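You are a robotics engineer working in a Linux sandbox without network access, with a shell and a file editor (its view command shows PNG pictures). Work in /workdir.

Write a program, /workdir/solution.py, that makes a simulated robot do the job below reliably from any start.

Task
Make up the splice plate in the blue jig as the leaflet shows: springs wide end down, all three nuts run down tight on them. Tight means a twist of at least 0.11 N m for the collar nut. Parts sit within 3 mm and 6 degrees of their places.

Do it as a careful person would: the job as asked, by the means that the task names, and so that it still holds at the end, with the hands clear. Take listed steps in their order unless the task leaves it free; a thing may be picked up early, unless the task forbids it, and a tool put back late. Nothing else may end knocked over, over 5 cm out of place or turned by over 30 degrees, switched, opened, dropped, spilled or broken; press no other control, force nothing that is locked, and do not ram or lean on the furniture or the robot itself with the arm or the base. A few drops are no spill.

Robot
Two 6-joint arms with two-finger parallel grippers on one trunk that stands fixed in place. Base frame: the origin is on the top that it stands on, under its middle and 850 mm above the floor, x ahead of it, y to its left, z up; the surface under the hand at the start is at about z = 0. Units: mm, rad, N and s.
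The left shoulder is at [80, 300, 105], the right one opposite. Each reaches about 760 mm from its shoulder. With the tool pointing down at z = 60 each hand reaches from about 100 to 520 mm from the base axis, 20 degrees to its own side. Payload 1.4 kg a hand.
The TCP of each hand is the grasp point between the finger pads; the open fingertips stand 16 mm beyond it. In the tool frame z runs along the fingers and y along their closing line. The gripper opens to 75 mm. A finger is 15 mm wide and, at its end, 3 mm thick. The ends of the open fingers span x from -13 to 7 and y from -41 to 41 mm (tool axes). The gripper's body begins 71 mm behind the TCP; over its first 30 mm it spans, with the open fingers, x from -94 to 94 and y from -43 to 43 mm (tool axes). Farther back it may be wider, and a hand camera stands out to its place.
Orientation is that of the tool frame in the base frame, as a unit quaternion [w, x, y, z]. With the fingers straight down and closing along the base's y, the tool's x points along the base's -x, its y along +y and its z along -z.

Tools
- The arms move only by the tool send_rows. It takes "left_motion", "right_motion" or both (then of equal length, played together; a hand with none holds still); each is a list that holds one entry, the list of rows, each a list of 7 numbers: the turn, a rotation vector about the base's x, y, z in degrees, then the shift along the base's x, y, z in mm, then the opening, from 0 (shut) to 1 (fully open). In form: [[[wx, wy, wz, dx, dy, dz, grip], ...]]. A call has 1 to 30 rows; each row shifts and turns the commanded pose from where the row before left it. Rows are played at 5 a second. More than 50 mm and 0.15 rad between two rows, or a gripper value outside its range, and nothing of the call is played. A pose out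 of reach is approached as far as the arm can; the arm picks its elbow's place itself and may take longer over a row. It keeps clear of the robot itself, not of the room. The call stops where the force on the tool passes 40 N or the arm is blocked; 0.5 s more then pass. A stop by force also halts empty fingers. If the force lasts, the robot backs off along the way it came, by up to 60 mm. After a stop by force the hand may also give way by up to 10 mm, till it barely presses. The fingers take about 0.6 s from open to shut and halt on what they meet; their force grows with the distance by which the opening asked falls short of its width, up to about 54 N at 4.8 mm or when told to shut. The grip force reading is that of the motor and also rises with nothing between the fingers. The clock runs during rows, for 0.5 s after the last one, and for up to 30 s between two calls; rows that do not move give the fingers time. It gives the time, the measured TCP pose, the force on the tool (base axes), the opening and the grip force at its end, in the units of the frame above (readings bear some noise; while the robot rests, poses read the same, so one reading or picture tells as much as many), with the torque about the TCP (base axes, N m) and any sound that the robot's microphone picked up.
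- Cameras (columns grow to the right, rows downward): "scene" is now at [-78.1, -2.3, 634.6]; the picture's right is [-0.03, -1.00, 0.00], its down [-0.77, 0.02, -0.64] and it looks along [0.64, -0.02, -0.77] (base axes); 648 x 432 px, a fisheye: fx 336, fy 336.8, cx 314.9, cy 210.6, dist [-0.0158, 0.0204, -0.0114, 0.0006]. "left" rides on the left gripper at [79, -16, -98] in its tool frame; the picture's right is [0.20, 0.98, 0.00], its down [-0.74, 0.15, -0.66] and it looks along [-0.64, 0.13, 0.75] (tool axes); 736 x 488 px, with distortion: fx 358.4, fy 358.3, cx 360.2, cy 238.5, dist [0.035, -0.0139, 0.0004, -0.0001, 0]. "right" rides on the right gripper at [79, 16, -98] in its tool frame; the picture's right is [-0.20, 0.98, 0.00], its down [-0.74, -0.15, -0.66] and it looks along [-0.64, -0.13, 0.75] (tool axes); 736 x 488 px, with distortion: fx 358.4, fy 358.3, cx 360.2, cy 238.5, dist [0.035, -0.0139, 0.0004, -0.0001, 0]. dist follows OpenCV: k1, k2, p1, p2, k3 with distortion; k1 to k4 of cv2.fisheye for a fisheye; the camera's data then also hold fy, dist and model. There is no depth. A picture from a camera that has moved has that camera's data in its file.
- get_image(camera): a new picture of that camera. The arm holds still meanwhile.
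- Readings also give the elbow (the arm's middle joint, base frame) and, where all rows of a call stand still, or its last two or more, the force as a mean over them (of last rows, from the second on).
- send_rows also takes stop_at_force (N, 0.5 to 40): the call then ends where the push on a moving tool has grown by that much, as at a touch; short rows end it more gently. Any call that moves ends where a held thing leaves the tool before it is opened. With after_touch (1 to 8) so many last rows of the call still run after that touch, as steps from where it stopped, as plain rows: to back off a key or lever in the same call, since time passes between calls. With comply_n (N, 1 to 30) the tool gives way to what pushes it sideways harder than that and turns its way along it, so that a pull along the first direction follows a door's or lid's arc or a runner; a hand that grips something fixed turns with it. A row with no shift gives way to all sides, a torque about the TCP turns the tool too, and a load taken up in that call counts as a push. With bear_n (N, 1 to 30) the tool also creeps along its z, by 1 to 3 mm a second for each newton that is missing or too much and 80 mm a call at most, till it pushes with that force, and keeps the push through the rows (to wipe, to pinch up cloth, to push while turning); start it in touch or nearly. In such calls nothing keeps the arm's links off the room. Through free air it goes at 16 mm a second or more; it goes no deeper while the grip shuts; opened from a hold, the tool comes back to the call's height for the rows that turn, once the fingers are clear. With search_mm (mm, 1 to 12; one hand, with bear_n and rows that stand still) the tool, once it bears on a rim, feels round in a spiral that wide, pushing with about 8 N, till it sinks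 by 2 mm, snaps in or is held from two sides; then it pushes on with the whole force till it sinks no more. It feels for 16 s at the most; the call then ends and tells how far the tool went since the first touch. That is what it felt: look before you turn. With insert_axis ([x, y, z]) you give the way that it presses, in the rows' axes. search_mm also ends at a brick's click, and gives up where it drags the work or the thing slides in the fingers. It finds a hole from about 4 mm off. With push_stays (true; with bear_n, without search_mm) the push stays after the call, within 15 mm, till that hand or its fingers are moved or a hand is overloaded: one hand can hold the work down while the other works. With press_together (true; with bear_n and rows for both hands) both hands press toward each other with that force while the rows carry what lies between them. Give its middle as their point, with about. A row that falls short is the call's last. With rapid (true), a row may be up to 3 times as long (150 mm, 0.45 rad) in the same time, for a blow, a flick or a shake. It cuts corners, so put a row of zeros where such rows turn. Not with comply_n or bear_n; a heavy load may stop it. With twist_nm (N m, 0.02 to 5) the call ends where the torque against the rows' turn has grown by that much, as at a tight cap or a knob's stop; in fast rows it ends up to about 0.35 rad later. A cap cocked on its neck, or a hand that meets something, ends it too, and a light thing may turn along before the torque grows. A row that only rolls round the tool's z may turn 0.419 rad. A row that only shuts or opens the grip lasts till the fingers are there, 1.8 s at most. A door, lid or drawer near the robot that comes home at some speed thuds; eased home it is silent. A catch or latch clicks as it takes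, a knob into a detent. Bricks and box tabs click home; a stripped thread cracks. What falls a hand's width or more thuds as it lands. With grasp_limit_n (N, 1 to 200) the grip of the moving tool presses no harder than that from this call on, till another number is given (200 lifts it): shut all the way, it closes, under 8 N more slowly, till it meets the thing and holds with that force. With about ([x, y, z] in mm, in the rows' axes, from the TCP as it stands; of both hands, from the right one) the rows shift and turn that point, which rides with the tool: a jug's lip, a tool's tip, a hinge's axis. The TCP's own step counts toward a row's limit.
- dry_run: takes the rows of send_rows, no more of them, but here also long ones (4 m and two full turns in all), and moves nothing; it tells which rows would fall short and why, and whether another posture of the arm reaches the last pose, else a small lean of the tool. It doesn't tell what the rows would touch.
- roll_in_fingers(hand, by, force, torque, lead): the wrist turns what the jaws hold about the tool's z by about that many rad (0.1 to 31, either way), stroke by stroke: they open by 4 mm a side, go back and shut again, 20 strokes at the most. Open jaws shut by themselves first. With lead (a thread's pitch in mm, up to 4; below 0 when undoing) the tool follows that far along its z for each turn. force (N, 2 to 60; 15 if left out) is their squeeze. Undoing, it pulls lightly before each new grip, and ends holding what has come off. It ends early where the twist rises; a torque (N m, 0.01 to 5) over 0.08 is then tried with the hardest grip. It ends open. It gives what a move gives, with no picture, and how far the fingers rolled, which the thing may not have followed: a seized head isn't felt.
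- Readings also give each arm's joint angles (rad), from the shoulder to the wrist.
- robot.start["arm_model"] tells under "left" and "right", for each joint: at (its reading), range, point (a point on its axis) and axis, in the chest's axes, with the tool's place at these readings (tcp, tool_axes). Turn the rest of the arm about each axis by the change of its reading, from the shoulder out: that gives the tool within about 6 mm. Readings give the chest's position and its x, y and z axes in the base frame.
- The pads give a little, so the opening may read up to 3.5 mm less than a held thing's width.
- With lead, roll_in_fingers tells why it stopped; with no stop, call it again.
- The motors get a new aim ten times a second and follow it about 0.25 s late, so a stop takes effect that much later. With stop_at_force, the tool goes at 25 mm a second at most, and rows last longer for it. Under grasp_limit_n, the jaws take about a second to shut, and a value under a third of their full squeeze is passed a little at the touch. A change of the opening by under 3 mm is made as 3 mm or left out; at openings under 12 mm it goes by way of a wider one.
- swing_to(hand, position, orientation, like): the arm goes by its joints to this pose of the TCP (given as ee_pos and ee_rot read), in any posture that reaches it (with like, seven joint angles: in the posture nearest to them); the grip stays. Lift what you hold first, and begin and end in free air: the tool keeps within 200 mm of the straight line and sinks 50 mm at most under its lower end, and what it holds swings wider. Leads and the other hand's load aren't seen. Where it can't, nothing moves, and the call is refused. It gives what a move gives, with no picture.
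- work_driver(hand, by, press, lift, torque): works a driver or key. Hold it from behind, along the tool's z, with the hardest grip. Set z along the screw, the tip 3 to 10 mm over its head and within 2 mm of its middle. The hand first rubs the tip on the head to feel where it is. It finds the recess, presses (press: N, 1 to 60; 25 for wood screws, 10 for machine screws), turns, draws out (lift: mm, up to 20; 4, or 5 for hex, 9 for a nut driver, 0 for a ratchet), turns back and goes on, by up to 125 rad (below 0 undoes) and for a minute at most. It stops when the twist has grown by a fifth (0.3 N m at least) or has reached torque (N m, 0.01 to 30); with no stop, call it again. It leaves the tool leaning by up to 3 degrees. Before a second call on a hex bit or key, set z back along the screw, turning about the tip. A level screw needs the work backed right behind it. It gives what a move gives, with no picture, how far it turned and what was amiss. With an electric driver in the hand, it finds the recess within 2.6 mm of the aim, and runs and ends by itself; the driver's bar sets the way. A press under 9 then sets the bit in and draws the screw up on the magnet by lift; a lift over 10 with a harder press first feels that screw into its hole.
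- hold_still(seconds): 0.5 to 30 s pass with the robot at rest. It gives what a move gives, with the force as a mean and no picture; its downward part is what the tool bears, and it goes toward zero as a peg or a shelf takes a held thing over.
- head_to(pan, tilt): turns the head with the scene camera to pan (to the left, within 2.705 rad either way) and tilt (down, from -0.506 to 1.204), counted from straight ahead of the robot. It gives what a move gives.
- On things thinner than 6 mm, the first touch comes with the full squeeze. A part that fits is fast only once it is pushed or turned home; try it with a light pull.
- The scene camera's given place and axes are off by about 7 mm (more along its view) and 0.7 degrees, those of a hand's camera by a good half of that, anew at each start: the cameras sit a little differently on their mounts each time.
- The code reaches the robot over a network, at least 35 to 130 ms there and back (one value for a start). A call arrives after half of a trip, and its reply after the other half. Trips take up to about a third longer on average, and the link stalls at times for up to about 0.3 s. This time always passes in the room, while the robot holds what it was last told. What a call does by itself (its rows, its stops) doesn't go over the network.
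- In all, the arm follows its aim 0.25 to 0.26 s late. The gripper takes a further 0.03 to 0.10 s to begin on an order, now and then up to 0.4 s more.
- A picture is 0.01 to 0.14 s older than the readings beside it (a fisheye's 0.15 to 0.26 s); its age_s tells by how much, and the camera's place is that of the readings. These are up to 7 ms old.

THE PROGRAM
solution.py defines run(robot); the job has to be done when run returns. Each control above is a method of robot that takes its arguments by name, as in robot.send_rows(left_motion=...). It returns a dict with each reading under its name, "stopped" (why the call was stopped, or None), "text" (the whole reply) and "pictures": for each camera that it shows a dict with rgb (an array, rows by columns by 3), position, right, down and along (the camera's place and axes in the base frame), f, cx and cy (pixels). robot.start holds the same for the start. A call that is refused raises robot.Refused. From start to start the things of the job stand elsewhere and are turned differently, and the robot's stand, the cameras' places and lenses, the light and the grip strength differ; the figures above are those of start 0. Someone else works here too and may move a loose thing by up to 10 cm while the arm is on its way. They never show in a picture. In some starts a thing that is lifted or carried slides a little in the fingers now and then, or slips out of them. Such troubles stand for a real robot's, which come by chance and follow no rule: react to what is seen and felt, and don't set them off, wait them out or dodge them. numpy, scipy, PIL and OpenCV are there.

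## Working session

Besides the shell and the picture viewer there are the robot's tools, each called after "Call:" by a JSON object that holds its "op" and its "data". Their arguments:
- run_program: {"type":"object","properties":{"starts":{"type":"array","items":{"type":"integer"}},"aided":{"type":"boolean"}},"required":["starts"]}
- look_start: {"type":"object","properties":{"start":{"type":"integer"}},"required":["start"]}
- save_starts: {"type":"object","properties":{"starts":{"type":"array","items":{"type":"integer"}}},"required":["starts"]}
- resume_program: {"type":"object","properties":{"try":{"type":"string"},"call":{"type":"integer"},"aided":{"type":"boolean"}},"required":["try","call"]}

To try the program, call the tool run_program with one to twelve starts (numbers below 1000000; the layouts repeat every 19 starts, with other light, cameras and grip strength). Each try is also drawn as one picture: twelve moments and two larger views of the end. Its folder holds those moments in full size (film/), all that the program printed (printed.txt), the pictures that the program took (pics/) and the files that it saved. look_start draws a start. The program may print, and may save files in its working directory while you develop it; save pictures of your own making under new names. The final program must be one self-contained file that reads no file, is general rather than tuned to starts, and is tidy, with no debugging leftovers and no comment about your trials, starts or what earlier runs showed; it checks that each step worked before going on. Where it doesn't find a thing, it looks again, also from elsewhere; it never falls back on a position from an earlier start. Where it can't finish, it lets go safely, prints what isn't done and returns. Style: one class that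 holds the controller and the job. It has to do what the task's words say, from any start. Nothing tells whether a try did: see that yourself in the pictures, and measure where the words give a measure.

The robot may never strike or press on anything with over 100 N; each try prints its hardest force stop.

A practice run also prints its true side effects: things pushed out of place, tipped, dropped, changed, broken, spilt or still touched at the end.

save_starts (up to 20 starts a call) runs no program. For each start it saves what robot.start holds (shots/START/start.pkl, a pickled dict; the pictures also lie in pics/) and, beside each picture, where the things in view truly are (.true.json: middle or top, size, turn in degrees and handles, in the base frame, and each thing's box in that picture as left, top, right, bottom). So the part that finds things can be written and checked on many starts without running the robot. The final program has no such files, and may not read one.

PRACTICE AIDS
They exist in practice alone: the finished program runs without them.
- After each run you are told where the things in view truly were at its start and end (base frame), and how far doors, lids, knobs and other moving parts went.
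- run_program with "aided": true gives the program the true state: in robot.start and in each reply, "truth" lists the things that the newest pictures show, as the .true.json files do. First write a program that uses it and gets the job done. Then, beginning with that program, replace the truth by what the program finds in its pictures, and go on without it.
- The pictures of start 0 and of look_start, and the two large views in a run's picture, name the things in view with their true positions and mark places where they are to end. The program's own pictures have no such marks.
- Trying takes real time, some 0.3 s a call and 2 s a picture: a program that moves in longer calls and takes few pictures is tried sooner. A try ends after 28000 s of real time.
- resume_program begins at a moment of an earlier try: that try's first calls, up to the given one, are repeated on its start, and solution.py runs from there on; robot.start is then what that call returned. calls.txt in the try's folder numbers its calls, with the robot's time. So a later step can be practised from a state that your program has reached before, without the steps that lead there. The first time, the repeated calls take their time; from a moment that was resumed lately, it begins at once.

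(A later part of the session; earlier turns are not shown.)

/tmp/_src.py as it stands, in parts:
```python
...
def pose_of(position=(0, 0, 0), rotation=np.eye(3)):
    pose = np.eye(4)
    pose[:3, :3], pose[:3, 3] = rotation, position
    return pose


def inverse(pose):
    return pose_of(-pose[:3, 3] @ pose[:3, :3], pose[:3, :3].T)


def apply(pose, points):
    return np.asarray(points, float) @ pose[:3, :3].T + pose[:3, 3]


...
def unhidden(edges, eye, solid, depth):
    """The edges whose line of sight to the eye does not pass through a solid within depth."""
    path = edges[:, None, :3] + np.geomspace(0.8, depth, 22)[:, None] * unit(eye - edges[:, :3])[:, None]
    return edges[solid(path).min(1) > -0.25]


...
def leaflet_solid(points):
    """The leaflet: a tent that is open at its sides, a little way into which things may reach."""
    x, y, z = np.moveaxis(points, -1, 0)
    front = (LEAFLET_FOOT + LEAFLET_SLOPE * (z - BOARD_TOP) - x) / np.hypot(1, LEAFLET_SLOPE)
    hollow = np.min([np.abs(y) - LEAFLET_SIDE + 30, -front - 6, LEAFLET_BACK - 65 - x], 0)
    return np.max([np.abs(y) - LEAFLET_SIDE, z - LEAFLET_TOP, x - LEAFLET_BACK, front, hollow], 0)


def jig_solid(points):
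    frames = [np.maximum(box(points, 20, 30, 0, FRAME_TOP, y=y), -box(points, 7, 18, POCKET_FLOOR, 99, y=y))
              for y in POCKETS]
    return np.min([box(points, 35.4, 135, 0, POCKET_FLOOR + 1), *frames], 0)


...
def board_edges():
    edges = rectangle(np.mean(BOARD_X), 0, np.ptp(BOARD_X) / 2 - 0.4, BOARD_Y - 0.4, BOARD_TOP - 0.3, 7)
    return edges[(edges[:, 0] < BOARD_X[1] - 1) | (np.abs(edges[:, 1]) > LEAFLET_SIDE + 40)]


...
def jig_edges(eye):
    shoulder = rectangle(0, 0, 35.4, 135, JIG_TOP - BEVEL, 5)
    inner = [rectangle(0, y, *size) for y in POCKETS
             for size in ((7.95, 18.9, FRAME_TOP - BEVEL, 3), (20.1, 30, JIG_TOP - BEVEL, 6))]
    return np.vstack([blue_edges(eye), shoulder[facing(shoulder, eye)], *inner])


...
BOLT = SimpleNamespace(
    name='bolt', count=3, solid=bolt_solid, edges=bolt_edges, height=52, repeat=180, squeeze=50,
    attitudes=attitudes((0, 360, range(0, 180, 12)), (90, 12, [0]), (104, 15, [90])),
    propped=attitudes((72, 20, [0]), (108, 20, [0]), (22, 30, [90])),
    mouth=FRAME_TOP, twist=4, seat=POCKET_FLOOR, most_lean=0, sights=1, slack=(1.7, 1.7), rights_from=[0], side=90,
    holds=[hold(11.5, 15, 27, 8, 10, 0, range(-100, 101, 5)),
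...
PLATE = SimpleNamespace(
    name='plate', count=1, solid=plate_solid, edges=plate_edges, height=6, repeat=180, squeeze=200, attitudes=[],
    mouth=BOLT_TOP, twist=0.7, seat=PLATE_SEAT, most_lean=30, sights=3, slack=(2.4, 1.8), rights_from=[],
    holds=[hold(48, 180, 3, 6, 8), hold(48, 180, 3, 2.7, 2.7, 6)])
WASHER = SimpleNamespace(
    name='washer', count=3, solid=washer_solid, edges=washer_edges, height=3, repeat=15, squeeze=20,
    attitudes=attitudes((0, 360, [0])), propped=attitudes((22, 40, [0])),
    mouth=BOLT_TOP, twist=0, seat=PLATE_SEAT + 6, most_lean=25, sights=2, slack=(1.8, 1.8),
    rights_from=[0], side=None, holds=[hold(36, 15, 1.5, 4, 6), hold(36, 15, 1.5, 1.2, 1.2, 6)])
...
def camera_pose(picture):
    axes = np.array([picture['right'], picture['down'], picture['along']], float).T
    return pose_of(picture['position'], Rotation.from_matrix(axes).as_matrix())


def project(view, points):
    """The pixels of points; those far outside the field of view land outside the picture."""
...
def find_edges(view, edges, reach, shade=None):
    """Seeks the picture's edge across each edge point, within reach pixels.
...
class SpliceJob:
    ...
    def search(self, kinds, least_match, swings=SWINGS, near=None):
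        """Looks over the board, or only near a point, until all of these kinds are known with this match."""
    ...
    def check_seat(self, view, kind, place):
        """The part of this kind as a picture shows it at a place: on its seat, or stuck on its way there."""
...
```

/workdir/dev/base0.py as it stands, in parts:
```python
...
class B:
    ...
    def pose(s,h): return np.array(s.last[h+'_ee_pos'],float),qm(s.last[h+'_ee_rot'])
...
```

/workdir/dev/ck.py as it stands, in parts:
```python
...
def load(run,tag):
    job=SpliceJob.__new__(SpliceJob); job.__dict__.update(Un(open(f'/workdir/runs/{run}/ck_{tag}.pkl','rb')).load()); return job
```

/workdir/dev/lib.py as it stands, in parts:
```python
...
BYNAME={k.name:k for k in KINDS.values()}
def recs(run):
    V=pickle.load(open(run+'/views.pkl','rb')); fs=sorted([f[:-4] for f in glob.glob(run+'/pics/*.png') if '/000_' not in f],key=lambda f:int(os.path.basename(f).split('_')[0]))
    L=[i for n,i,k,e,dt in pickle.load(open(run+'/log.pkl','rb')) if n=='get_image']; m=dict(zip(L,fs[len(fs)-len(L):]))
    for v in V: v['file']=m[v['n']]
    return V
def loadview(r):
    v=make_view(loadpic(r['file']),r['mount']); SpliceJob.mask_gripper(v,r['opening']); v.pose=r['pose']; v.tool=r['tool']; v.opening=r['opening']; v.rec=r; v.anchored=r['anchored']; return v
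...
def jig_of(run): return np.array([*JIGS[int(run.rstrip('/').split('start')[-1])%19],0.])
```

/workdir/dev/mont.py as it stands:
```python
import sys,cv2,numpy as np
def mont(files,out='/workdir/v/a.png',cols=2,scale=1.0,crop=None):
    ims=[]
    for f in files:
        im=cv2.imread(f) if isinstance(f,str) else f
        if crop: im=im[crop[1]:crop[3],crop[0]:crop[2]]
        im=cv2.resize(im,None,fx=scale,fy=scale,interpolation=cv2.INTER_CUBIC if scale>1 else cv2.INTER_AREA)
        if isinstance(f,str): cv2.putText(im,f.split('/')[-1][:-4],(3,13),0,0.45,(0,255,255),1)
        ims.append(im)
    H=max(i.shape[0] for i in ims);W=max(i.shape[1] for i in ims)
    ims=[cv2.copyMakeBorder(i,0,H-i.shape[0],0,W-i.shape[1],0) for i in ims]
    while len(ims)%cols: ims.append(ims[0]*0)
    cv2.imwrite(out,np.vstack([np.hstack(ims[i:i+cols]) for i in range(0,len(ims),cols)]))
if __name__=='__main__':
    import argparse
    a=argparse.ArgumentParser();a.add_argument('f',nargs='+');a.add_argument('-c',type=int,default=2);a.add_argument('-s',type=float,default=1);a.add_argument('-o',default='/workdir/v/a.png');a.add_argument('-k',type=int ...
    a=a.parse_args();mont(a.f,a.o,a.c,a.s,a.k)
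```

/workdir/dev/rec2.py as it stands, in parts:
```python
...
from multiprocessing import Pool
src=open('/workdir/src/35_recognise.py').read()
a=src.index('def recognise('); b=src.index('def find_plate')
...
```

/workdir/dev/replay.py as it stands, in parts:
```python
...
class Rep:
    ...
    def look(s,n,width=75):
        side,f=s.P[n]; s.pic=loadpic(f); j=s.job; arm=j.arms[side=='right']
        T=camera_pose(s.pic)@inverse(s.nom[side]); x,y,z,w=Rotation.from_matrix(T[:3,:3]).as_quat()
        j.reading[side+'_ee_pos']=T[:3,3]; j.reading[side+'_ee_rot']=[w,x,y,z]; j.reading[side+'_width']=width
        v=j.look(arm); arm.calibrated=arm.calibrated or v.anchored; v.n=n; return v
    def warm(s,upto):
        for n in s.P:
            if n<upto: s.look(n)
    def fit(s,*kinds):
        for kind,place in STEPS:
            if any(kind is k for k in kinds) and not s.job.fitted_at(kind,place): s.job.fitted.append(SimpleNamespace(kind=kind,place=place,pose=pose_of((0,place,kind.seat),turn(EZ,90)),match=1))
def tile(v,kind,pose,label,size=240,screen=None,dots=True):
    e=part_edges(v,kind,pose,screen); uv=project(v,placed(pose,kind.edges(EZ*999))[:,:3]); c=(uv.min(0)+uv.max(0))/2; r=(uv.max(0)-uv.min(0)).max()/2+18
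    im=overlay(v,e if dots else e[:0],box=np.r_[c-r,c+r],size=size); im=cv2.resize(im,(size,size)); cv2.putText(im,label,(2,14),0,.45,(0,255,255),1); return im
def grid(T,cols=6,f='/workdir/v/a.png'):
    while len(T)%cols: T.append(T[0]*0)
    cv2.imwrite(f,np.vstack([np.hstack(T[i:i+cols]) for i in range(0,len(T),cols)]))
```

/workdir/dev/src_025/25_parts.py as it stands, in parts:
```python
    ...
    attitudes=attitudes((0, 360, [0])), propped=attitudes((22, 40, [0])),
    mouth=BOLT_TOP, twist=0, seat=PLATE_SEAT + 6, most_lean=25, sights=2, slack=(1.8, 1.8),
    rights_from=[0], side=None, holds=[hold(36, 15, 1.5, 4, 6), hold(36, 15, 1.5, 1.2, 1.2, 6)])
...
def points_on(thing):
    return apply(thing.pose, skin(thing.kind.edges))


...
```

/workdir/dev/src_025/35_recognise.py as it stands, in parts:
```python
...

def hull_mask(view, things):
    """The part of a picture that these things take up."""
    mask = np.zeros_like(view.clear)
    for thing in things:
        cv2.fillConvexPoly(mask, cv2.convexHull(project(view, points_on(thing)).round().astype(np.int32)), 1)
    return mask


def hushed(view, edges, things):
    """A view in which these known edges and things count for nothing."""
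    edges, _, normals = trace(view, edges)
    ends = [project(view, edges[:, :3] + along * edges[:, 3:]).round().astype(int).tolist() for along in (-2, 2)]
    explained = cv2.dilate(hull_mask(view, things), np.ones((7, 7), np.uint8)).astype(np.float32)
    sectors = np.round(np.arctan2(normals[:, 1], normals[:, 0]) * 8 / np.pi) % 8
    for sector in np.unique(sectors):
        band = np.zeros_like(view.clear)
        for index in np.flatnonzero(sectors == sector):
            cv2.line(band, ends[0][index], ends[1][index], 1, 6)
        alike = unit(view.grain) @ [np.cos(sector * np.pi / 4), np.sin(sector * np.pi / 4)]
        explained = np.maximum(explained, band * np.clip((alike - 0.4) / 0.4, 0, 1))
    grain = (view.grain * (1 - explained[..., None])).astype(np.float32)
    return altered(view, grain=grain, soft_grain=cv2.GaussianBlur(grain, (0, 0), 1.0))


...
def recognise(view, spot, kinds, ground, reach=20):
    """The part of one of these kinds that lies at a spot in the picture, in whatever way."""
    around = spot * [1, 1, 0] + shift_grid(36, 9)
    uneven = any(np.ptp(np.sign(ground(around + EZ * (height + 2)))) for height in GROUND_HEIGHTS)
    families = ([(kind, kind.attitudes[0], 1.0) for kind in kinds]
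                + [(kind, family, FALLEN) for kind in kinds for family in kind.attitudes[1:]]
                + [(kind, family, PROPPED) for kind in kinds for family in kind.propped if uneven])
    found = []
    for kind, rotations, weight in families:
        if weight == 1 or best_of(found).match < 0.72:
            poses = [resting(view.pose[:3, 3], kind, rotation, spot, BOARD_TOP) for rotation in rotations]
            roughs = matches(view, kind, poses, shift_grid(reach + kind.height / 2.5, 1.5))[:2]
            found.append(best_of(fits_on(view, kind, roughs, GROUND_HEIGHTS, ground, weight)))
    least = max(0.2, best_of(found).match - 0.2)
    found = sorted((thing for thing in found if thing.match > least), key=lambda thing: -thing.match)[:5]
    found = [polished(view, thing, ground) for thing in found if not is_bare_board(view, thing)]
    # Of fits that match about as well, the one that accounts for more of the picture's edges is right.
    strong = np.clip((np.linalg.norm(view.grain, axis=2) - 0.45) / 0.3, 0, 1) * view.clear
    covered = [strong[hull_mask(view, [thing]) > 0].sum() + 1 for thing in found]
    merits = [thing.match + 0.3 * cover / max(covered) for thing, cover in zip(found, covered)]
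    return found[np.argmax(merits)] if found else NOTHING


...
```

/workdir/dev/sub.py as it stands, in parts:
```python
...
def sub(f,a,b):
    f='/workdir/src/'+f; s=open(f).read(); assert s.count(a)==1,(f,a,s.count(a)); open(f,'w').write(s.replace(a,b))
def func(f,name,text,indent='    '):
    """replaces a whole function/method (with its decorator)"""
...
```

View /workdir/v/a.png

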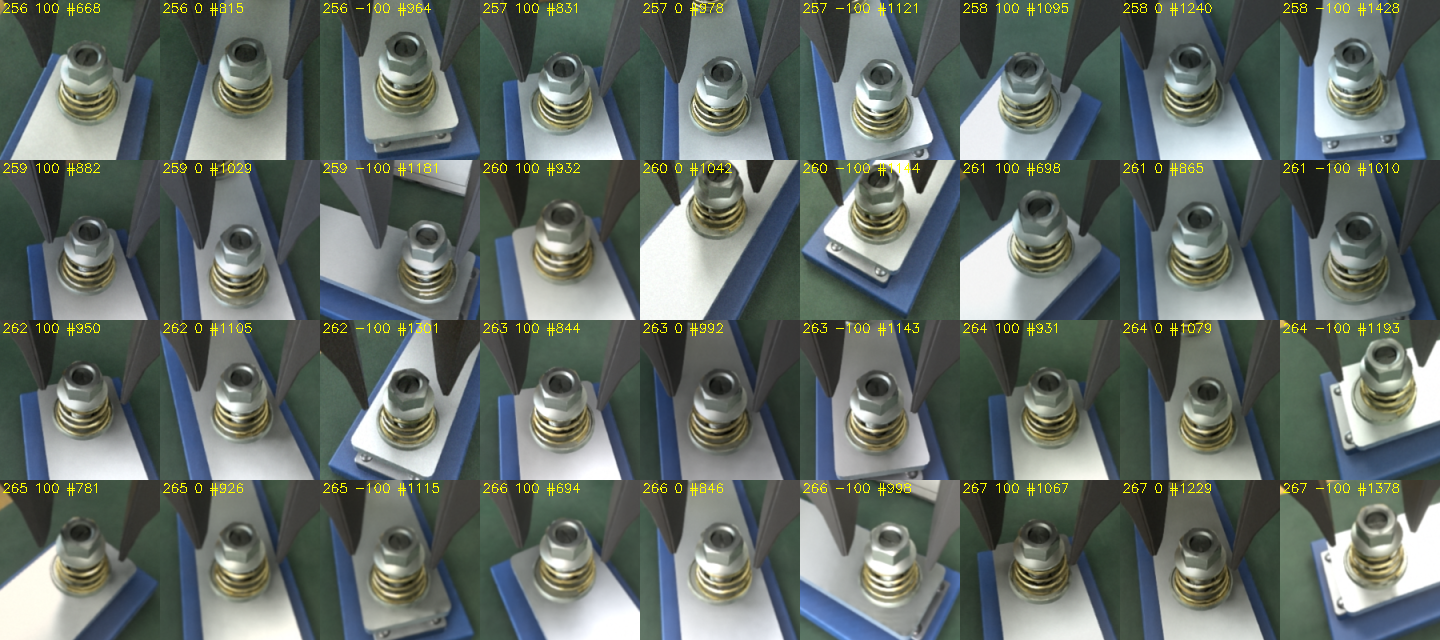

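```bash
cd /workdir/dev; export OMP_NUM_THREADS=1 OPENBLAS_NUM_THREADS=1; cat > t261.py <<'E'
from replay import *
run='025_start261'; place=-100.
R=Rep(run); j=R.job
R.warm(60); R.fit(BOLT,PLATE); T=[]
for n in R.P:
    if n<330: continue
    d=json.load(open(R.P[n][1]+'.json')); loc=apply(inverse(camera_pose(d)),jig_of(run)+[0,place,45])
    if np.linalg.norm(loc)>215 or loc[2]<0 or abs(loc[0]/loc[2])>.45 or abs(loc[1]/loc[2])>.5: continue
    v=R.look(n,40)
    s=j.check_seat(v,WASHER,place)
    if s.kind: 
        print(n,R.P[n][0],'%.2f'%s.match,s.pose[:2,3].round(1),'eye',v.pose[:3,3].round())
        T.append(tile(v,WASHER,pose_of((0,place,43)),str(n),160))
grid(T,9)
E
python t261.py
```

```text
399 right 0.10 [  0.6 -93.9] eye [  56. -165.  231.]
407 right 0.08 [  -0.8 -102.6] eye [  59. -159.  207.]
422 right 0.27 [  -1.6 -101.7] eye [  61. -159.  174.]
432 right 0.79 [  -1.4 -100.8] eye [  63. -163.  220.]
438 left 0.75 [  -1.1 -100.9] eye [ 10. -28. 229.]
442 left 0.67 [  -1.2 -100.5] eye [ -70. -126.  221.]
547 left 0.74 [  -1.1 -100.8] eye [  9. -28. 229.]
549 left 0.67 [  -1.3 -100.5] eye [ -68. -125.  229.]
565 right 0.85 [  -1.3 -100.6] eye [  53. -171.  232.]
571 right 0.59 [  -1.5 -100.5] eye [  58. -162.  211.]
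582 right 0.42 [  -1.1 -101.1] eye [  55. -161.  179.]
593 right 0.64 [  -1.3 -100.7] eye [  52. -164.  225.]
599 left 0.75 [  -1.1 -100.7] eye [ 10. -30. 232.]
601 left 0.46 [  3.4 -95.8] eye [ -68. -125.  231.]
773 right 0.39 [ -2.7 -98.4] eye [  46. -238.  188.]
874 left 0.69 [  -1.9 -100.6] eye [  7. -28. 233.]
876 left 0.55 [   5.  -100.6] eye [ -67. -123.  231.]
878 left 0.53 [   5.  -100.3] eye [-56. -55. 232.]
900 right 0.47 [ -2.  -99.5] eye [  44. -241.  181.]
916 right 0.35 [  -1. -103.] eye [  44. -239.  191.]
930 left 0.51 [  4.6 -97.7] eye [ -58. -150.  222.]
936 left 0.38 [  1.7 -94.9] eye [ -55. -150.  196.]
943 left 0.48 [ -2.4 -98.7] eye [ 68. -71. 189.]
950 left 0.43 [  -1.7 -100.5] eye [ -10. -175.  187.]
959 left 0.47 [ -1.3 -99.3] eye [ -13. -177.  188.]
967 left 0.38 [  -1.8 -100.4] eye [ -13. -174.  188.]
973 left 0.42 [  -2.3 -100.8] eye [ -10. -175.  185.]
981 left 0.32 [  -1.6 -100.5] eye [ -12. -177.  187.]
987 left 0.41 [ -1.4 -99.2] eye [ -13. -176.  185.]
996 left 0.39 [ -1.5 -99. ] eye [ -10. -176.  183.]
1003 left 0.41 [  1.  -95.7] eye [ -64. -142.  182.]
1010 left 0.42 [  -1.6 -100.6] eye [ -11. -172.  180.]
```

```bash
cd /workdir/dev; export OMP_NUM_THREADS=1 OPENBLAS_NUM_THREADS=1; cat > rec3.py <<'E'
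import pickle,glob,numpy as np
O=sum([pickle.load(open(f,'rb')) for f in sorted(glob.glob('/tmp/rec2_*.pkl'))],[])
print(len(O))
def ev(w,i,show=False):
    bad={}
    for o in O:
        if not o['C']: ok=False; c=None
        else:
            mx=max(c['cov'][i] for c in o['C']); c=max(o['C'],key=lambda c:c['m']+w*c['cov'][i]/mx); ok=c['ok']
        if not ok:
            key='none' if not any(x['ok'] for x in o['C']) else 'kind' if c['k']!=o['k'] else 'pose'
            bad[key]=bad.get(key,0)+1
            if show and key!='none': print('   ',o['run'],o['n'],round(o['d']),o['k'],o['c'],o['tilt'],'->',c['k'],round(c['m'],2),round(c['lean']),'right',[round(x['m'],2) for x in o['C'] if x['ok']])
    return bad
for i in range(3):
    for w in (0,.1,.2,.3,.4,.5): print(i,w,ev(w,i))
import sys
if len(sys.argv)>1: ev(float(sys.argv[1]),int(sys.argv[2]),True)
E
python rec3.py
```

```text
603
0 0 {'pose': 19, 'none': 4, 'kind': 1}
0 0.1 {'pose': 19, 'none': 4, 'kind': 2}
0 0.2 {'pose': 19, 'none': 4, 'kind': 2}
0 0.3 {'pose': 19, 'kind': 3, 'none': 4}
0 0.4 {'pose': 17, 'kind': 7, 'none': 4}
0 0.5 {'pose': 19, 'kind': 10, 'none': 4}
1 0 {'pose': 19, 'none': 4, 'kind': 1}
1 0.1 {'pose': 18, 'none': 4, 'kind': 1}
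1 0.2 {'pose': 17, 'none': 4, 'kind': 1}
1 0.3 {'pose': 17, 'none': 4, 'kind': 1}
1 0.4 {'pose': 15, 'kind': 2, 'none': 4}
1 0.5 {'pose': 14, 'kind': 4, 'none': 4}
2 0 {'pose': 19, 'none': 4, 'kind': 1}
2 0.1 {'pose': 18, 'none': 4, 'kind': 1}
2 0.2 {'pose': 16, 'none': 4, 'kind': 1}
2 0.3 {'pose': 16, 'none': 4, 'kind': 1}
2 0.4 {'pose': 16, 'none': 4, 'kind': 1}
2 0.5 {'pose': 17, 'none': 4, 'kind': 1}
```

```bash
cd /workdir/dev; export OMP_NUM_THREADS=1 OPENBLAS_NUM_THREADS=1; python rec3.py .3 2 | tail -18; cat > wbias.py <<'E'
import re,glob,numpy as np,pickle
from lib import jig_of
np.set_printoptions(precision=2,suppress=True,linewidth=200)
D={}
for f in sorted(glob.glob('/workdir/runs/02[034]_*/dev.txt')):
    for l in open(f):
        m=re.search(r'merged ([\d.]+) (\w+) \[([^\]]*)\].*true \[([^\]]*)\]',l)
        if m and float(m[1])>.45:
            a=np.array(m[3].split(),float); b=np.array(m[4].split(),float)
            if np.linalg.norm((a-b)[:2])<4: D.setdefault((m[2],int(round(b[1]/100))),[]).append((a-b)[:2])
for k in sorted(D): print(k,len(D[k]),np.mean(D[k],0),np.std(D[k],0))
# washer shift from spring set to end
for run in sorted(glob.glob('/workdir/runs/02[34]_*')):
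    J=jig_of(run); L=pickle.load(open(run+'/log.pkl','rb')); txt=open(run+'/dev.txt').read()
    for place in (100,0,-100):
        ms=re.findall(r'^ *(\d+) t\d+ FITTED spring %d'%place,txt,flags=re.M); mn=re.findall(r'^ *(\d+) t\d+ FITTED nut %d'%place,txt,flags=re.M)
        if not ms or not mn: continue
        seq=[]
        for name,n,k,e,_ in L:
            if n>=int(ms[-1]):
                W=[np.array(t['centre'])-J-[0,place,0] for t in e.get('truth',[]) if t['name']=='dished washer']
                W=[w for w in W if np.hypot(*w[:2])<6]
                if W and (not seq or (W[0][:2]!=seq[-1][1]).any()): seq.append((n,W[0][:2]))
        if seq and np.linalg.norm(seq[-1][1])>2: print(run[-12:],place,'nut done',mn[-1],' '.join(f'{n}:{w[0]:.0f},{w[1]:.0f}' for n,w in seq[:14]),'...',seq[-1][1])
E
python wbias.py
```

```text
2 0.5 {'pose': 17, 'none': 4, 'kind': 1}
    s/009_start1 40 312 spring [ 115. -439.   17.] 27 -> spring 0.47 102 right [np.float64(0.45)]
    /009_start18 44 200 spring [  74. -438.   17.] 29 -> spring 0.5 103 right [np.float64(0.42)]
    017_start113 42 299 nut [ 219. -460.    7.] 180 -> nut 0.61 108 right [np.float64(0.58)]
    017_start113 77 340 spring [  74. -438.   17.] 29 -> spring 0.37 99 right [np.float64(0.35)]
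    /017_start96 40 275 spring [ 115. -439.   17.] 27 -> spring 0.49 101 right [np.float64(0.48)]
    /017_start97 43 273 spring [ 108. -435.   18.] 35 -> spring 0.43 103 right [np.float64(0.41)]
    /017_start97 87 337 spring [ 108. -435.   18.] 35 -> spring 0.34 102 right [np.float64(0.34)]
    018_start130 36 344 spring [  93. -249.   23.] 0 -> spring 0.66 99 right [np.float64(0.62)]
    018_start130 40 266 spring [ 100. -439.   17.] 28 -> spring 0.49 106 right [np.float64(0.45)]
    018_start130 42 293 nut [ 213. -434.   13.] 40 -> nut 0.38 142 right [np.float64(0.3)]
    023_start154 46 270 spring [ 108. -435.   18.] 35 -> spring 0.46 102 right [np.float64(0.45)]
    024_start165 42 279 nut [ 117. -243.   19.] 0 -> spring 0.9 0 right [np.float64(0.77)]
    024_start170 38 318 spring [  74. -438.   17.] 29 -> spring 0.47 102 right [np.float64(0.47)]
    024_start170 77 313 spring [  74. -438.   17.] 29 -> spring 0.53 104 right [np.float64(0.5)]
    024_start172 41 276 spring [ 115. -439.   17.] 27 -> spring 0.54 104 right [np.float64(0.51)]
    024_start172 89 314 spring [ 115. -439.   17.] 27 -> spring 0.51 102 right [np.float64(0.44)]
    024_start173 43 273 spring [ 108. -435.   18.] 35 -> spring 0.45 103 right [np.float64(0.43)]
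('bolt', -1) 36 [ 0.39 -0.05] [0.32 0.35]
('bolt', 0) 36 [0.38 0.01] [0.29 0.36]
('bolt', 1) 36 [0.36 0.12] [0.31 0.31]
('plate', 0) 79 [ 0.27 -0.09] [0.31 0.48]
('spring', -1) 90 [0.3  0.13] [0.44 0.46]
('spring', 0) 85 [0.26 0.07] [0.38 0.52]
('spring', 1) 85 [ 0.28 -0.02] [0.46 0.39]
('washer', -1) 75 [ 0.35 -0.02] [0.43 0.37]
('washer', 0) 81 [ 0.4  -0.07] [0.34 0.54]
('washer', 1) 80 [0.45 0.1 ] [0.39 0.42]
023_start154 0 nut done 908 758:2,0 823:3,0 826:2,0 836:3,0 866:2,0 871:3,0 873:2,0 878:3,0 880:2,0 886:3,0 888:2,0 894:3,0 895:2,0 904:3,0 ... [3. 0.]
023_start155 -100 nut done 895 554:3,1 593:2,1 641:2,0 824:3,1 825:2,1 827:3,1 828:2,1 839:3,1 840:2,1 847:3,1 848:2,1 859:3,1 ... [3. 1.]
023_start156 -100 nut done 1369 1018:-1,-1 1111:0,-1 1121:-2,-1 1193:-3,-1 1205:-2,-1 1248:-3,-1 1254:-1,-1 1255:-2,-1 1262:-3,-1 1294:-2,-1 ... [-2. -1.]
023_start162 -100 nut done 1026 888:-1,-2 ... [-1. -2.]
023_start164 100 nut done 843 711:-1,-1 798:-1,-2 831:-1,-1 840:-1,-2 ... [-1. -2.]
023_start169 100 nut done 775 483:-3,-1 702:-2,-1 ... [-2. -1.]
023_start169 0 nut done 919 538:-2,-1 706:-1,-1 707:-2,-1 840:-3,-1 842:-2,-1 ... [-2. -1.]
023_start169 -100 nut done 1027 635:2,-2 755:1,-2 756:2,-2 772:0,-2 844:1,-2 ... [ 1. -2.]
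023_start176 100 nut done 709 501:1,0 675:2,0 698:1,0 705:2,0 919:2,-1 ... [ 2. -1.]
023_start176 -100 nut done 983 603:0,-1 675:0,0 690:0,-1 697:-1,-1 705:-1,0 706:-3,0 741:-2,0 768:-3,0 775:-2,0 776:-3,0 782:-3,-1 790:-2,0 791:-2,-1 795:-2,0 ... [-2. -1.]
024_start163 0 nut done 1099 702:-1,-2 878:0,-2 882:-1,-2 901:-1,-3 941:0,-3 951:-2,-3 1023:-1,-3 1056:-2,-3 1057:-1,-3 ... [-1. -3.]
024_start165 -100 nut done 1056 692:0,-2 834:1,-2 844:-1,-2 889:-2,-2 902:-1,-2 943:0,-2 952:-1,-2 ... [-1. -2.]
024_start173 100 nut done 804 453:-1,-1 469:-1,0 495:-1,-2 731:-1,-1 755:-1,-2 ... [-1. -2.]
024_start173 0 nut done 947 553:-1,-2 801:-2,-2 885:-1,-2 ... [-1. -2.]
024_start179 100 nut done 829 518:-2,1 765:-1,1 774:-2,1 ... [-2.  1.]
024_start179 0 nut done 972 612:-1,2 730:0,2 793:-1,2 795:0,2 799:-1,2 818:0,2 826:-1,2 ... [-1.  2.]
024_start195 100 nut done 1013 804:0,1 955:1,1 956:0,1 962:1,1 980:1,2 997:1,1 1010:2,2 1083:2,1 1096:2,2 ... [2. 2.]
```

```bash
cd /workdir; cat src/30_vision.py | sed -n 1,175p
```

```text
# --------------------------------------------------------------------------------------- vision

EDGE_WEIGHT, SIZE_DOUBT = 0.5, 0.013
# The weights of a match for a part that does not stand upright.
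FALLEN, PROPPED = 0.95, 0.92


def make_view(picture, pose):
    """A picture with its camera's pose and the maps that outlines are matched against."""
    rgb = np.asarray(picture['rgb'], np.float32)
    log = np.log(cv2.GaussianBlur(rgb, (0, 0), 0.7) + 25)
    gx, gy = cv2.Sobel(log, -1, 1, 0, scale=1 / 8), cv2.Sobel(log, -1, 0, 1, scale=1 / 8)
    energy = (gx * gx + gy * gy).sum(2)
    floor = max(0.02, 3 * np.sqrt(np.median(energy)))
    grain = np.dstack([(gx * gx - gy * gy).sum(2), 2 * (gx * gy).sum(2)]) / (energy + floor ** 2)[..., None]
    return SimpleNamespace(
        pose=pose, log=log, floor=floor, grain=grain, soft_grain=cv2.GaussianBlur(grain, (0, 0), 1.0),
        focal=np.array([picture['f'], picture.get('fy', picture['f'])]),
        centre=np.array([picture['cx'], picture['cy']]),
        dist=np.array(picture.get('dist', np.zeros(5)), float),
        fisheye=picture.get('model') == 'fisheye', clear=np.ones(log.shape[:2], np.uint8))


def camera_pose(picture):
    axes = np.array([picture['right'], picture['down'], picture['along']], float).T
    return pose_of(picture['position'], Rotation.from_matrix(axes).as_matrix())


def project(view, points):
    """The pixels of points; those far outside the field of view land outside the picture."""
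    local = apply(inverse(view.pose), points)
    x, y = (local[..., i] / np.maximum(local[..., 2], 1.0) for i in (0, 1))
    r2 = x * x + y * y
    if view.fisheye:
        radius = np.sqrt(r2) + 1e-9
        angle = np.arctan(radius)
        gain = angle * np.polyval(np.r_[view.dist[3::-1], 1], angle ** 2) / radius
        return np.stack([x * gain, y * gain], -1) * view.focal + view.centre
    k1, k2, p1, p2, k3 = view.dist
    x, y, r2 = np.clip(x, -5, 5), np.clip(y, -5, 5), np.minimum(r2, 2.5)
    gain = 1 + r2 * (k1 + r2 * (k2 + r2 * k3))
    return np.stack([x * gain + 2 * p1 * x * y + p2 * (r2 + 2 * x * x),
                     y * gain + p1 * (r2 + 2 * y * y) + 2 * p2 * x * y], -1) * view.focal + view.centre


def back_project(view, pixel, height):
    """The point at this height that a hand camera sees at a pixel."""
    matrix = np.array([[view.focal[0], 0, view.centre[0]], [0, view.focal[1], view.centre[1]], EZ])
    ideal = cv2.undistortPoints(np.array([[pixel]], float), matrix, view.dist).ravel()
    ray = view.pose[:3, :3] @ np.r_[ideal, 1]
    return view.pose[:3, 3] + ray * (height - view.pose[2, 3]) / min(ray[2], -1e-3)


def sample(image, pixels):
    """The image's values at a two-dimensional array of pixels; zero outside the image."""
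    return cv2.remap(image, pixels.astype(np.float32), None, cv2.INTER_LINEAR)


def in_sight(view, pixels):
    column, row = np.round(pixels).astype(int).T
    height, width = view.clear.shape
    inside = (column > 3) & (column < width - 4) & (row > 3) & (row < height - 4)
    inside[inside] = view.clear[row[inside], column[inside]] > 0
    return inside


def blueness(view):
    return np.clip((view.log[..., 2] - np.maximum(view.log[..., 0], view.log[..., 1]) - 0.08) / 0.25, 0, 1)


def greenness(view):
    red, green, blue = np.moveaxis(view.log, -1, 0)
    return np.clip(np.minimum(green - red - 0.05, green - blue + 0.03) / 0.12, 0, 1)


def steeliness(view):
    warmth = np.clip((view.log[..., 0] - view.log[..., 2] - 0.25) / 0.2, 0, 1)
    return (1 - np.max([greenness(view), blueness(view), warmth], 0)) * view.clear


def trace(view, edges):
    """The edge points in sight, with their pixels and the edges' normals in the picture."""
    pixels = project(view, edges[:, :3])
    seen = in_sight(view, pixels)
    edges, pixels = edges[seen], pixels[seen]
    along = unit(project(view, edges[:, :3] + 0.5 * edges[:, 3:]) - pixels)
    return edges, pixels, np.c_[-along[:, 1], along[:, 0]]


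def grain_match(grain, pixels, normals):
    """For each row of pixels, how well the picture's edges run across the normals (-1 to 1)."""
    values = sample(grain, pixels)
    return values[..., 0] * (normals[:, 0] ** 2 - normals[:, 1] ** 2) + values[..., 1] * 2 * normals.prod(1)


def support(view, edges):
    """How well the edges in sight match the picture: in the mean, and in their worst direction."""
    shown, pixels, normals = trace(view, edges)
    if len(shown) < 8:
        return 0.0, 0.0
    match = grain_match(view.grain, pixels[None], normals)[0]
    weights = (circle(1, 0, 16)[:8, :2] @ normals.T) ** 4
    worst = (weights @ match / (weights.sum(1) + 1)).min()
    return np.array([match.mean(), worst]) * min(1, 0.3 + len(shown) / len(edges))


def find_edges(view, edges, reach, shade=None):
    """Seeks the picture's edge across each edge point, within reach pixels.

    With a shade map the edge must be a step of that map, down toward the right of its direction.
    Returns the points, the distances to the edges found and their gradients by the points' places.
    """
    edges, pixels, normals = trace(view, edges)
    if len(edges) == 0:
        return np.zeros((0, 3)), np.zeros(0), np.zeros((0, 3))
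    points = edges[:, :3]
    gradient = np.stack([((project(view, points + 0.2 * axis) - pixels) * normals).sum(1) / 0.2
                         for axis in np.eye(3)], -1)
    offsets = np.arange(-reach - 1.0, reach + 1.1, 0.5 if reach < 6 else 1.0)
    across = pixels[:, None] + offsets[:, None] * normals[:, None]
    image = view.log if shade is None else shade[..., None]
    ahead, aside = 0.8 * normals[:, None], normals[:, None, ::-1] * [1.1, -1.1]
    rise = sum(sample(image, across + k * aside + ahead) - sample(image, across + k * aside - ahead)
               for k in (-1, 0, 1)) / 4.8
    if shade is None:
        strength, least = np.linalg.norm(rise, axis=2), view.floor
    else:
        strength, least = -np.sign((np.cross(edges[:, 3:], EZ) * gradient).sum(1))[:, None] * rise, 0.08
    before, peak, after = strength[:, :-2], strength[:, 1:-1], strength[:, 2:]
    merit = (np.minimum(peak, 3 * least) * ((peak > before) & (peak >= after) & (peak > least))
             * np.exp(-0.5 * (offsets[1:-1] / (0.7 * reach)) ** 2))
    rows = np.flatnonzero(merit.max(1) > 0)
    best = merit[rows].argmax(1)
    a, b, c = before[rows, best], peak[rows, best], after[rows, best]
    distance = offsets[best + 1] + 0.5 * (offsets[1] - offsets[0]) * (a - c) / (a - 2 * b + c)
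    return points[rows], distance, gradient[rows]


def solve_step(found, origin, stiffness, offset, scale):
    """The robust step about origin that brings points onto their edges, and its information.

    The prior has this stiffness (inverse covariance) and lies at minus offset.
    """
    points, distance, gradient = (np.concatenate(column) for column in zip(*found))
    jacobian = np.c_[gradient, np.radians(np.cross(points - origin, gradient))]
    step = np.zeros(6)
    for _ in range(5):
        weight = EDGE_WEIGHT / max(scale, 1) ** 2 / (1 + ((distance - jacobian @ step) / scale) ** 2) ** 2
        information = jacobian.T * weight @ jacobian
        step = np.linalg.solve(information + stiffness, jacobian.T * weight @ distance - stiffness @ offset)
    return step, information


def fit_pose(views, edges_of, pose, prior, stiffness, reaches=(4, 3, 2, 2)):
    """Refines a pose so that edges_of(view, pose) lies on the pictures' edges."""
    for reach in reaches:
        found = [find_edges(view, edges_of(view, pose), reach) for view in views]
        step, _ = solve_step(found, pose[:3, 3], stiffness, step_between(prior, pose), reach / 2.5)
        pose = nudged(pose, step)
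    return pose


def spread(*sigmas, axes=np.eye(3)):
    """The stiffness of a prior with these standard deviations of shift and turn along the axes."""
    frame = np.kron(np.eye(2), axes)
    return frame @ np.diag(1 / np.square(sigmas)) @ frame.T


def best_shifts(view, edges, shifts, grain, count=1):
    """The shifts of a set of edges that match the picture best, each with its match."""
    shown, pixels, normals = trace(view, edges)
    if len(shown) < max(8, 0.3 * len(edges)):
        return []
    middle = shown[:, :3].mean(0)
    flow = np.stack([project(view, shown[:, :3] + axis) - pixels for axis in np.eye(3)])
```

```bash
cd /workdir/dev; export OMP_NUM_THREADS=1 OPENBLAS_NUM_THREADS=1; cat > resid.py <<'E'
from lib import *
from multiprocessing import Pool
def work(run):
    out=[]
    for r in recs(run)[8::2]:
        eye=r['pose'][:3,3]
        if not r['anchored'] or r['held'] or np.hypot(eye[0],max(0,abs(eye[1])-100))>120 or eye[2]>260: continue
        v=loadview(r); things=[(BYNAME[k],p) for k,p in r['fitted']]
        if len(things)>7: break
        def solid(points): return np.min([jig_solid(points),leaflet_solid(points)-4]+[k.solid(apply(inverse(p),points))-1 for k,p in things],0)
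        E=np.vstack([unhidden(jig_edges(eye),eye,solid,60),unhidden(board_edges(),eye,solid,300)])
        E=E[np.abs(E[:,4])>.9]
        p,d,g=find_edges(v,E,3)
        for a,b,c in zip(p,d,g): out.append((round(a[0],1),round(a[2],1),len(things)>3,np.sign(eye[0]),b/c[0]))
    return out
cv2.setNumThreads(1)
O=sum(Pool(2).map(work,sorted(glob.glob('/workdir/runs/024_*'))),[])
D={}
for o in O: D.setdefault(o[:3],[]).append(o[4])
for k in sorted(D):
    if len(D[k])>150: print([float(x) for x in k],len(D[k]),'median %.2f'%np.median(D[k]),'iqr',np.percentile(D[k],[25,75]))
E
time python resid.py
```

```text
[-99.6, 11.7, 0.0] 973 median 0.01 iqr [-0.04  0.07]
[-99.6, 11.7, 1.0] 3247 median 0.01 iqr [-0.04  0.07]
[-36.0, 14.7, 0.0] 1109 median 0.03 iqr [-0.02  0.09]
[-36.0, 14.7, 1.0] 2674 median -0.06 iqr [-0.14  0.01]
[-36.0, 25.1, 0.0] 414 median -0.21 iqr [-0.37 -0.1 ]
[-36.0, 25.1, 1.0] 1599 median -0.23 iqr [-0.39 -0.09]
[-35.4, 26.7, 0.0] 1124 median 0.28 iqr [-0.8   0.54]
[-35.4, 26.7, 1.0] 2698 median 0.28 iqr [-0.2   0.58]
[-20.1, 26.7, 0.0] 596 median -0.08 iqr [-0.36  0.11]
[-20.1, 26.7, 1.0] 266 median 0.06 iqr [-0.21  0.47]
[-20.1, 34.9, 0.0] 1311 median -0.11 iqr [-0.19 -0.03]
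[20.1, 34.9, 0.0] 487 median 0.12 iqr [-0.01  0.25]
[36.0, 25.1, 0.0] 943 median -0.01 iqr [-0.14  0.13]
[36.0, 25.1, 1.0] 3636 median -0.01 iqr [-0.23  0.18]
[289.6, 11.7, 0.0] 170 median -0.14 iqr [-0.55  0.22]
[289.6, 11.7, 1.0] 269 median -0.21 iqr [-0.83  0.31]
real	0m6.820s
user	0m10.597s
sys	0m0.777s
```

```bash
cd /workdir/dev; export OMP_NUM_THREADS=1 OPENBLAS_NUM_THREADS=1; python - <<'E'
from sub import *
func('35_recognise.py','hull_mask','''
def hull_mask(view, things, margin=0):
    """The part of a picture that these things take up, with a margin of so many pixels."""
    mask = np.zeros_like(view.clear)
    for thing in things:
        cv2.fillConvexPoly(mask, cv2.convexHull(project(view, points_on(thing)).round().astype(np.int32)), 1)
    return cv2.dilate(mask, np.ones((2 * margin + 1,) * 2, np.uint8))
''',indent='')
sub('35_recognise.py','''cv2.dilate(hull_mask(view, things), np.ones((7, 7), np.uint8)).astype(np.float32)''','''hull_mask(view, things, 3).astype(np.float32)''')
sub('35_recognise.py','''strong[hull_mask(view, [thing]) > 0]''','''strong[hull_mask(view, [thing], 3) > 0]''')
sub('25_parts.py','slack=(1.8, 1.8)','slack=(1.5, 1.5)')
E
sed -n 12,45p ../src/35_recognise.py; cat ../src/10_geometry.py; sed -n 1,90p ../src/25_parts.py
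```

```text
def well_seen(view, points):
    """Which of these points a picture shows from near by and with room round them."""
    eye = view.pose[:3, 3]
    framed = np.all([in_sight(view, project(view, points + shift)) for shift in [*shift_grid(25, 25), EZ * 45]], 0)
    unscreened = leaflet_solid(np.linspace(points, eye, 20)).min(0) > 0
    return framed & unscreened & (np.linalg.norm(points - eye, axis=1) < 300)


def hull_mask(view, things, margin=0):
    """The part of a picture that these things take up, with a margin of so many pixels."""
    mask = np.zeros_like(view.clear)
    for thing in things:
        cv2.fillConvexPoly(mask, cv2.convexHull(project(view, points_on(thing)).round().astype(np.int32)), 1)
    return cv2.dilate(mask, np.ones((2 * margin + 1,) * 2, np.uint8))


def hushed(view, edges, things):
    """A view in which these known edges and things count for nothing."""
    edges, _, normals = trace(view, edges)
    ends = [project(view, edges[:, :3] + along * edges[:, 3:]).round().astype(int).tolist() for along in (-2, 2)]
    explained = hull_mask(view, things, 3).astype(np.float32)
    sectors = np.round(np.arctan2(normals[:, 1], normals[:, 0]) * 8 / np.pi) % 8
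    for sector in np.unique(sectors):
        band = np.zeros_like(view.clear)
        for index in np.flatnonzero(sectors == sector):
            cv2.line(band, ends[0][index], ends[1][index], 1, 6)
        alike = unit(view.grain) @ [np.cos(sector * np.pi / 4), np.sin(sector * np.pi / 4)]
        explained = np.maximum(explained, band * np.clip((alike - 0.4) / 0.4, 0, 1))
    grain = (view.grain * (1 - explained[..., None])).astype(np.float32)
    return altered(view, grain=grain, soft_grain=cv2.GaussianBlur(grain, (0, 0), 1.0))


"""Make up the splice plate in the blue jig: bolts, plate, washers, springs, nuts.

Everything is planned in the jig's frame: the origin lies on the bench under the middle pocket,
x points to the leaflet, y along the jig and z up. Lengths are in mm, angles in degrees unless
they are joint angles, and poses are 4 x 4 matrices. The arms' readings are several mm and degrees
off, so a joint-space correction is learned from the hand cameras' views of the jig and the board,
and every part is measured by fitting its outline to a close picture before it is gripped or set in.
"""
from collections import Counter
from contextlib import suppress
from functools import lru_cache, partial
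from itertools import groupby, product
from types import SimpleNamespace

import cv2
import numpy as np
from scipy.spatial.transform import Rotation

EX, EY, EZ = np.eye(3)


# ------------------------------------------------------------------------------------- geometry

def turn(axis, degrees):
    """The rotation matrix for a turn about a unit axis."""
    return Rotation.from_rotvec(np.multiply(axis, degrees), degrees=True).as_matrix()


def pose_of(position=(0, 0, 0), rotation=np.eye(3)):
    pose = np.eye(4)
    pose[:3, :3], pose[:3, 3] = rotation, position
    return pose


def inverse(pose):
    return pose_of(-pose[:3, 3] @ pose[:3, :3], pose[:3, :3].T)


def apply(pose, points):
    return np.asarray(points, float) @ pose[:3, :3].T + pose[:3, 3]


def shifted(pose, shift):
    return pose_of(pose[:3, 3] + shift, pose[:3, :3])


def backed(pose, distance):
    """A tool pose drawn back along its fingers."""
    return shifted(pose, -distance * pose[:3, 2])


def nudged(pose, step):
    """The pose after a step: a shift and a rotation vector about the pose's own origin."""
    return pose_of(pose[:3, 3] + step[:3], turn(step[3:], 1) @ pose[:3, :3])


def step_between(start, end):
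    rotation = Rotation.from_matrix(end[:3, :3] @ start[:3, :3].T)
    return np.r_[end[:3, 3] - start[:3, 3], rotation.as_rotvec(degrees=True)]


def unit(vectors):
    return vectors / np.maximum(np.linalg.norm(vectors, axis=-1, keepdims=True), 1e-9)


def lean_of(pose):
    """How far the pose's z axis is from straight up."""
    return np.degrees(np.arccos(np.clip(pose[2, 2], -1, 1)))


def bearing(vector):
    return np.degrees(np.arctan2(vector[1], vector[0]))


def wrapped(degrees, period=360):
    return (degrees + period / 2) % period - period / 2


def gap(first, second):
    """The level distance between two poses."""
    return np.linalg.norm(first[:2, 3] - second[:2, 3])


# The parts. Each has its origin in the middle of its underside and its z axis upward when it is set in.

def bolt_solid(points):
    return np.minimum(box(points, 16, 5.8, 0, 9.5), tube(points, np.minimum(5.8, 56 - points[..., 2]), -9, 0, 52))


def bolt_edges(eye):
    arc = np.radians(np.linspace(180, 90, 5))
    half = np.vstack([np.c_[6 * np.cos(arc) - 11, 6 * np.sin(arc)], (17, 6)])
    edges = [polyline(np.c_[np.vstack([half, -half]), np.full(12, z)], 2, closed=True) for z in (0, 9.5)]
    edges += [polyline([(*corner, 0), (*corner, 9.5)], 2) for corner in (half[-1], -half[-1])]
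    brim = circle(5.9, 49.9, 16)
    brim = brim[brim[:, :2] @ unit(eye - EZ * 50)[:2] < 2]
    return np.vstack(edges + [flanks(5.9, 13, 50, eye), brim, circle(4.6, 52, 16)])


def plate_solid(points):
    holes = np.min([box(points, 9.2, 6.55, -9, 15, x) for x in POCKETS], 0)
    return np.maximum(box(points, 125, 24, 0, 6), -holes)


def plate_edges(_eye):
    return np.vstack([rectangle(0, 0, 125.2, 24.35, z, 4) for z in (0, 6)]
                     + [rectangle(x, 0, 9.2, 6.55, z, 2) for x in POCKETS for z in (0, 6)])


def washer_solid(points):
    return tube(points, np.interp(points[..., 2], [2.1, 3.1], [18, 17]), 8.4, 0, 2.4)


def washer_edges(_eye):
    return np.vstack([circle(18, 0, 44), circle(18, 2.5, 44), circle(17.3, 3.5, 44), circle(8.4, 0, 28),
                      circle(8.4, 2.6, 28)])


def spring_solid(points):
    return tube(points, 16 - 0.18 * points[..., 2], 13.6 - 0.18 * points[..., 2], 0, 22)


def spring_wire(turns):
    """Points on the middle of the coil's wire, so many turns from its wide end."""
    radius, z = np.interp(turns, [0, 4.78], [14.85, 10.45]), np.interp(turns, [0.72, 4.06], [1.1, 21.2])
    return np.c_[radius * np.cos(2 * np.pi * turns), radius * np.sin(2 * np.pi * turns), z]


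def spring_edges(eye):
    """Those borders of the coil's wire that stand out against the background."""
    wire = spring_wire(np.linspace(0, 4.78, 330))
    rays, along = unit(wire - eye), unit(wire[2::2] - wire[:-2:2])
    aside = unit(np.cross(along, rays[1:-1:2]))
    points, along, aside = np.tile(wire[1:-1:2], (2, 1)), np.tile(along, (2, 1)), np.vstack([aside, -aside])
    nearest = np.minimum((unit(points + 1.8 * aside - eye) @ rays.T).max(1), 1)
    free = np.sqrt(2 - 2 * nearest) * np.linalg.norm(points - eye, axis=1) > 1.6
    return np.c_[points + aside, along][free]


def nut_solid(points):
    z = points[..., 2]
    flats = np.abs(points[..., :2] @ [[0, 0.866, 0.866], [1, 0.5, -0.5]]).max(-1) - 9
    bore = np.interp(z, [0, 1, 11.7, 13], [6.2, 5, 5, 6.2])
    return np.minimum(tube(points, np.interp(z, [1, 4.2], [13, 9]), bore, 0, 4.2),
                      np.maximum(flats, tube(points, 22 - np.maximum(z, 11.6), bore, 0, 13)))


def nut_edges(_eye):
    rim = circle(1, 0, 12)[:, :2] * np.tile([10.4, 9.0], 6)[:, None]
    edges = [polyline(np.c_[rim, np.tile(z, 6)], 2, closed=True) for z in ((3.6, 4.2), (11.6, 12.75))]
    edges += [polyline([(*corner, 3.6), (*corner, 11.6)], 2.5) for corner in rim[::2]]
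    return np.vstack(edges + [circle(13, 0, 36), circle(13, 1.1, 36), circle(5.05, 11.7, 20), circle(5.05, 1.3, 20)])


def attitudes(*families):
    """The ways a part may lie, from (tilt, step between the tilt's directions, turns about its own axis)."""
    return [[turn(EZ, direction) @ turn(EX, tilt) @ turn(EZ, own) for direction in range(0, 360, step) for own in turns]
            for tilt, step, turns in families]


def hold(width, step, level, bite, depth, cost=0.0, leans=range(-45, 46, 5)):
    """A way to grip a part across this width, every step degrees round it and at these leans to its axis.

    The level of the part lies a bite behind the fingertips, which go at most depth below that level.
    """
    return SimpleNamespace(width=width, step=step, level=level, bite=bite, depth=depth, cost=cost, leans=leans)


# Each kind of part:
# - looks the same after a turn of repeat degrees, and is squeezed with that many N;
# - lies in one of its attitudes (the first is upright), or propped on something;
# - enters its place at the height mouth, twisted to and fro by twist if it sticks, and rests at seat;
# - is set in with the width of its first hold, and with the tool leaning by most_lean at most;
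```

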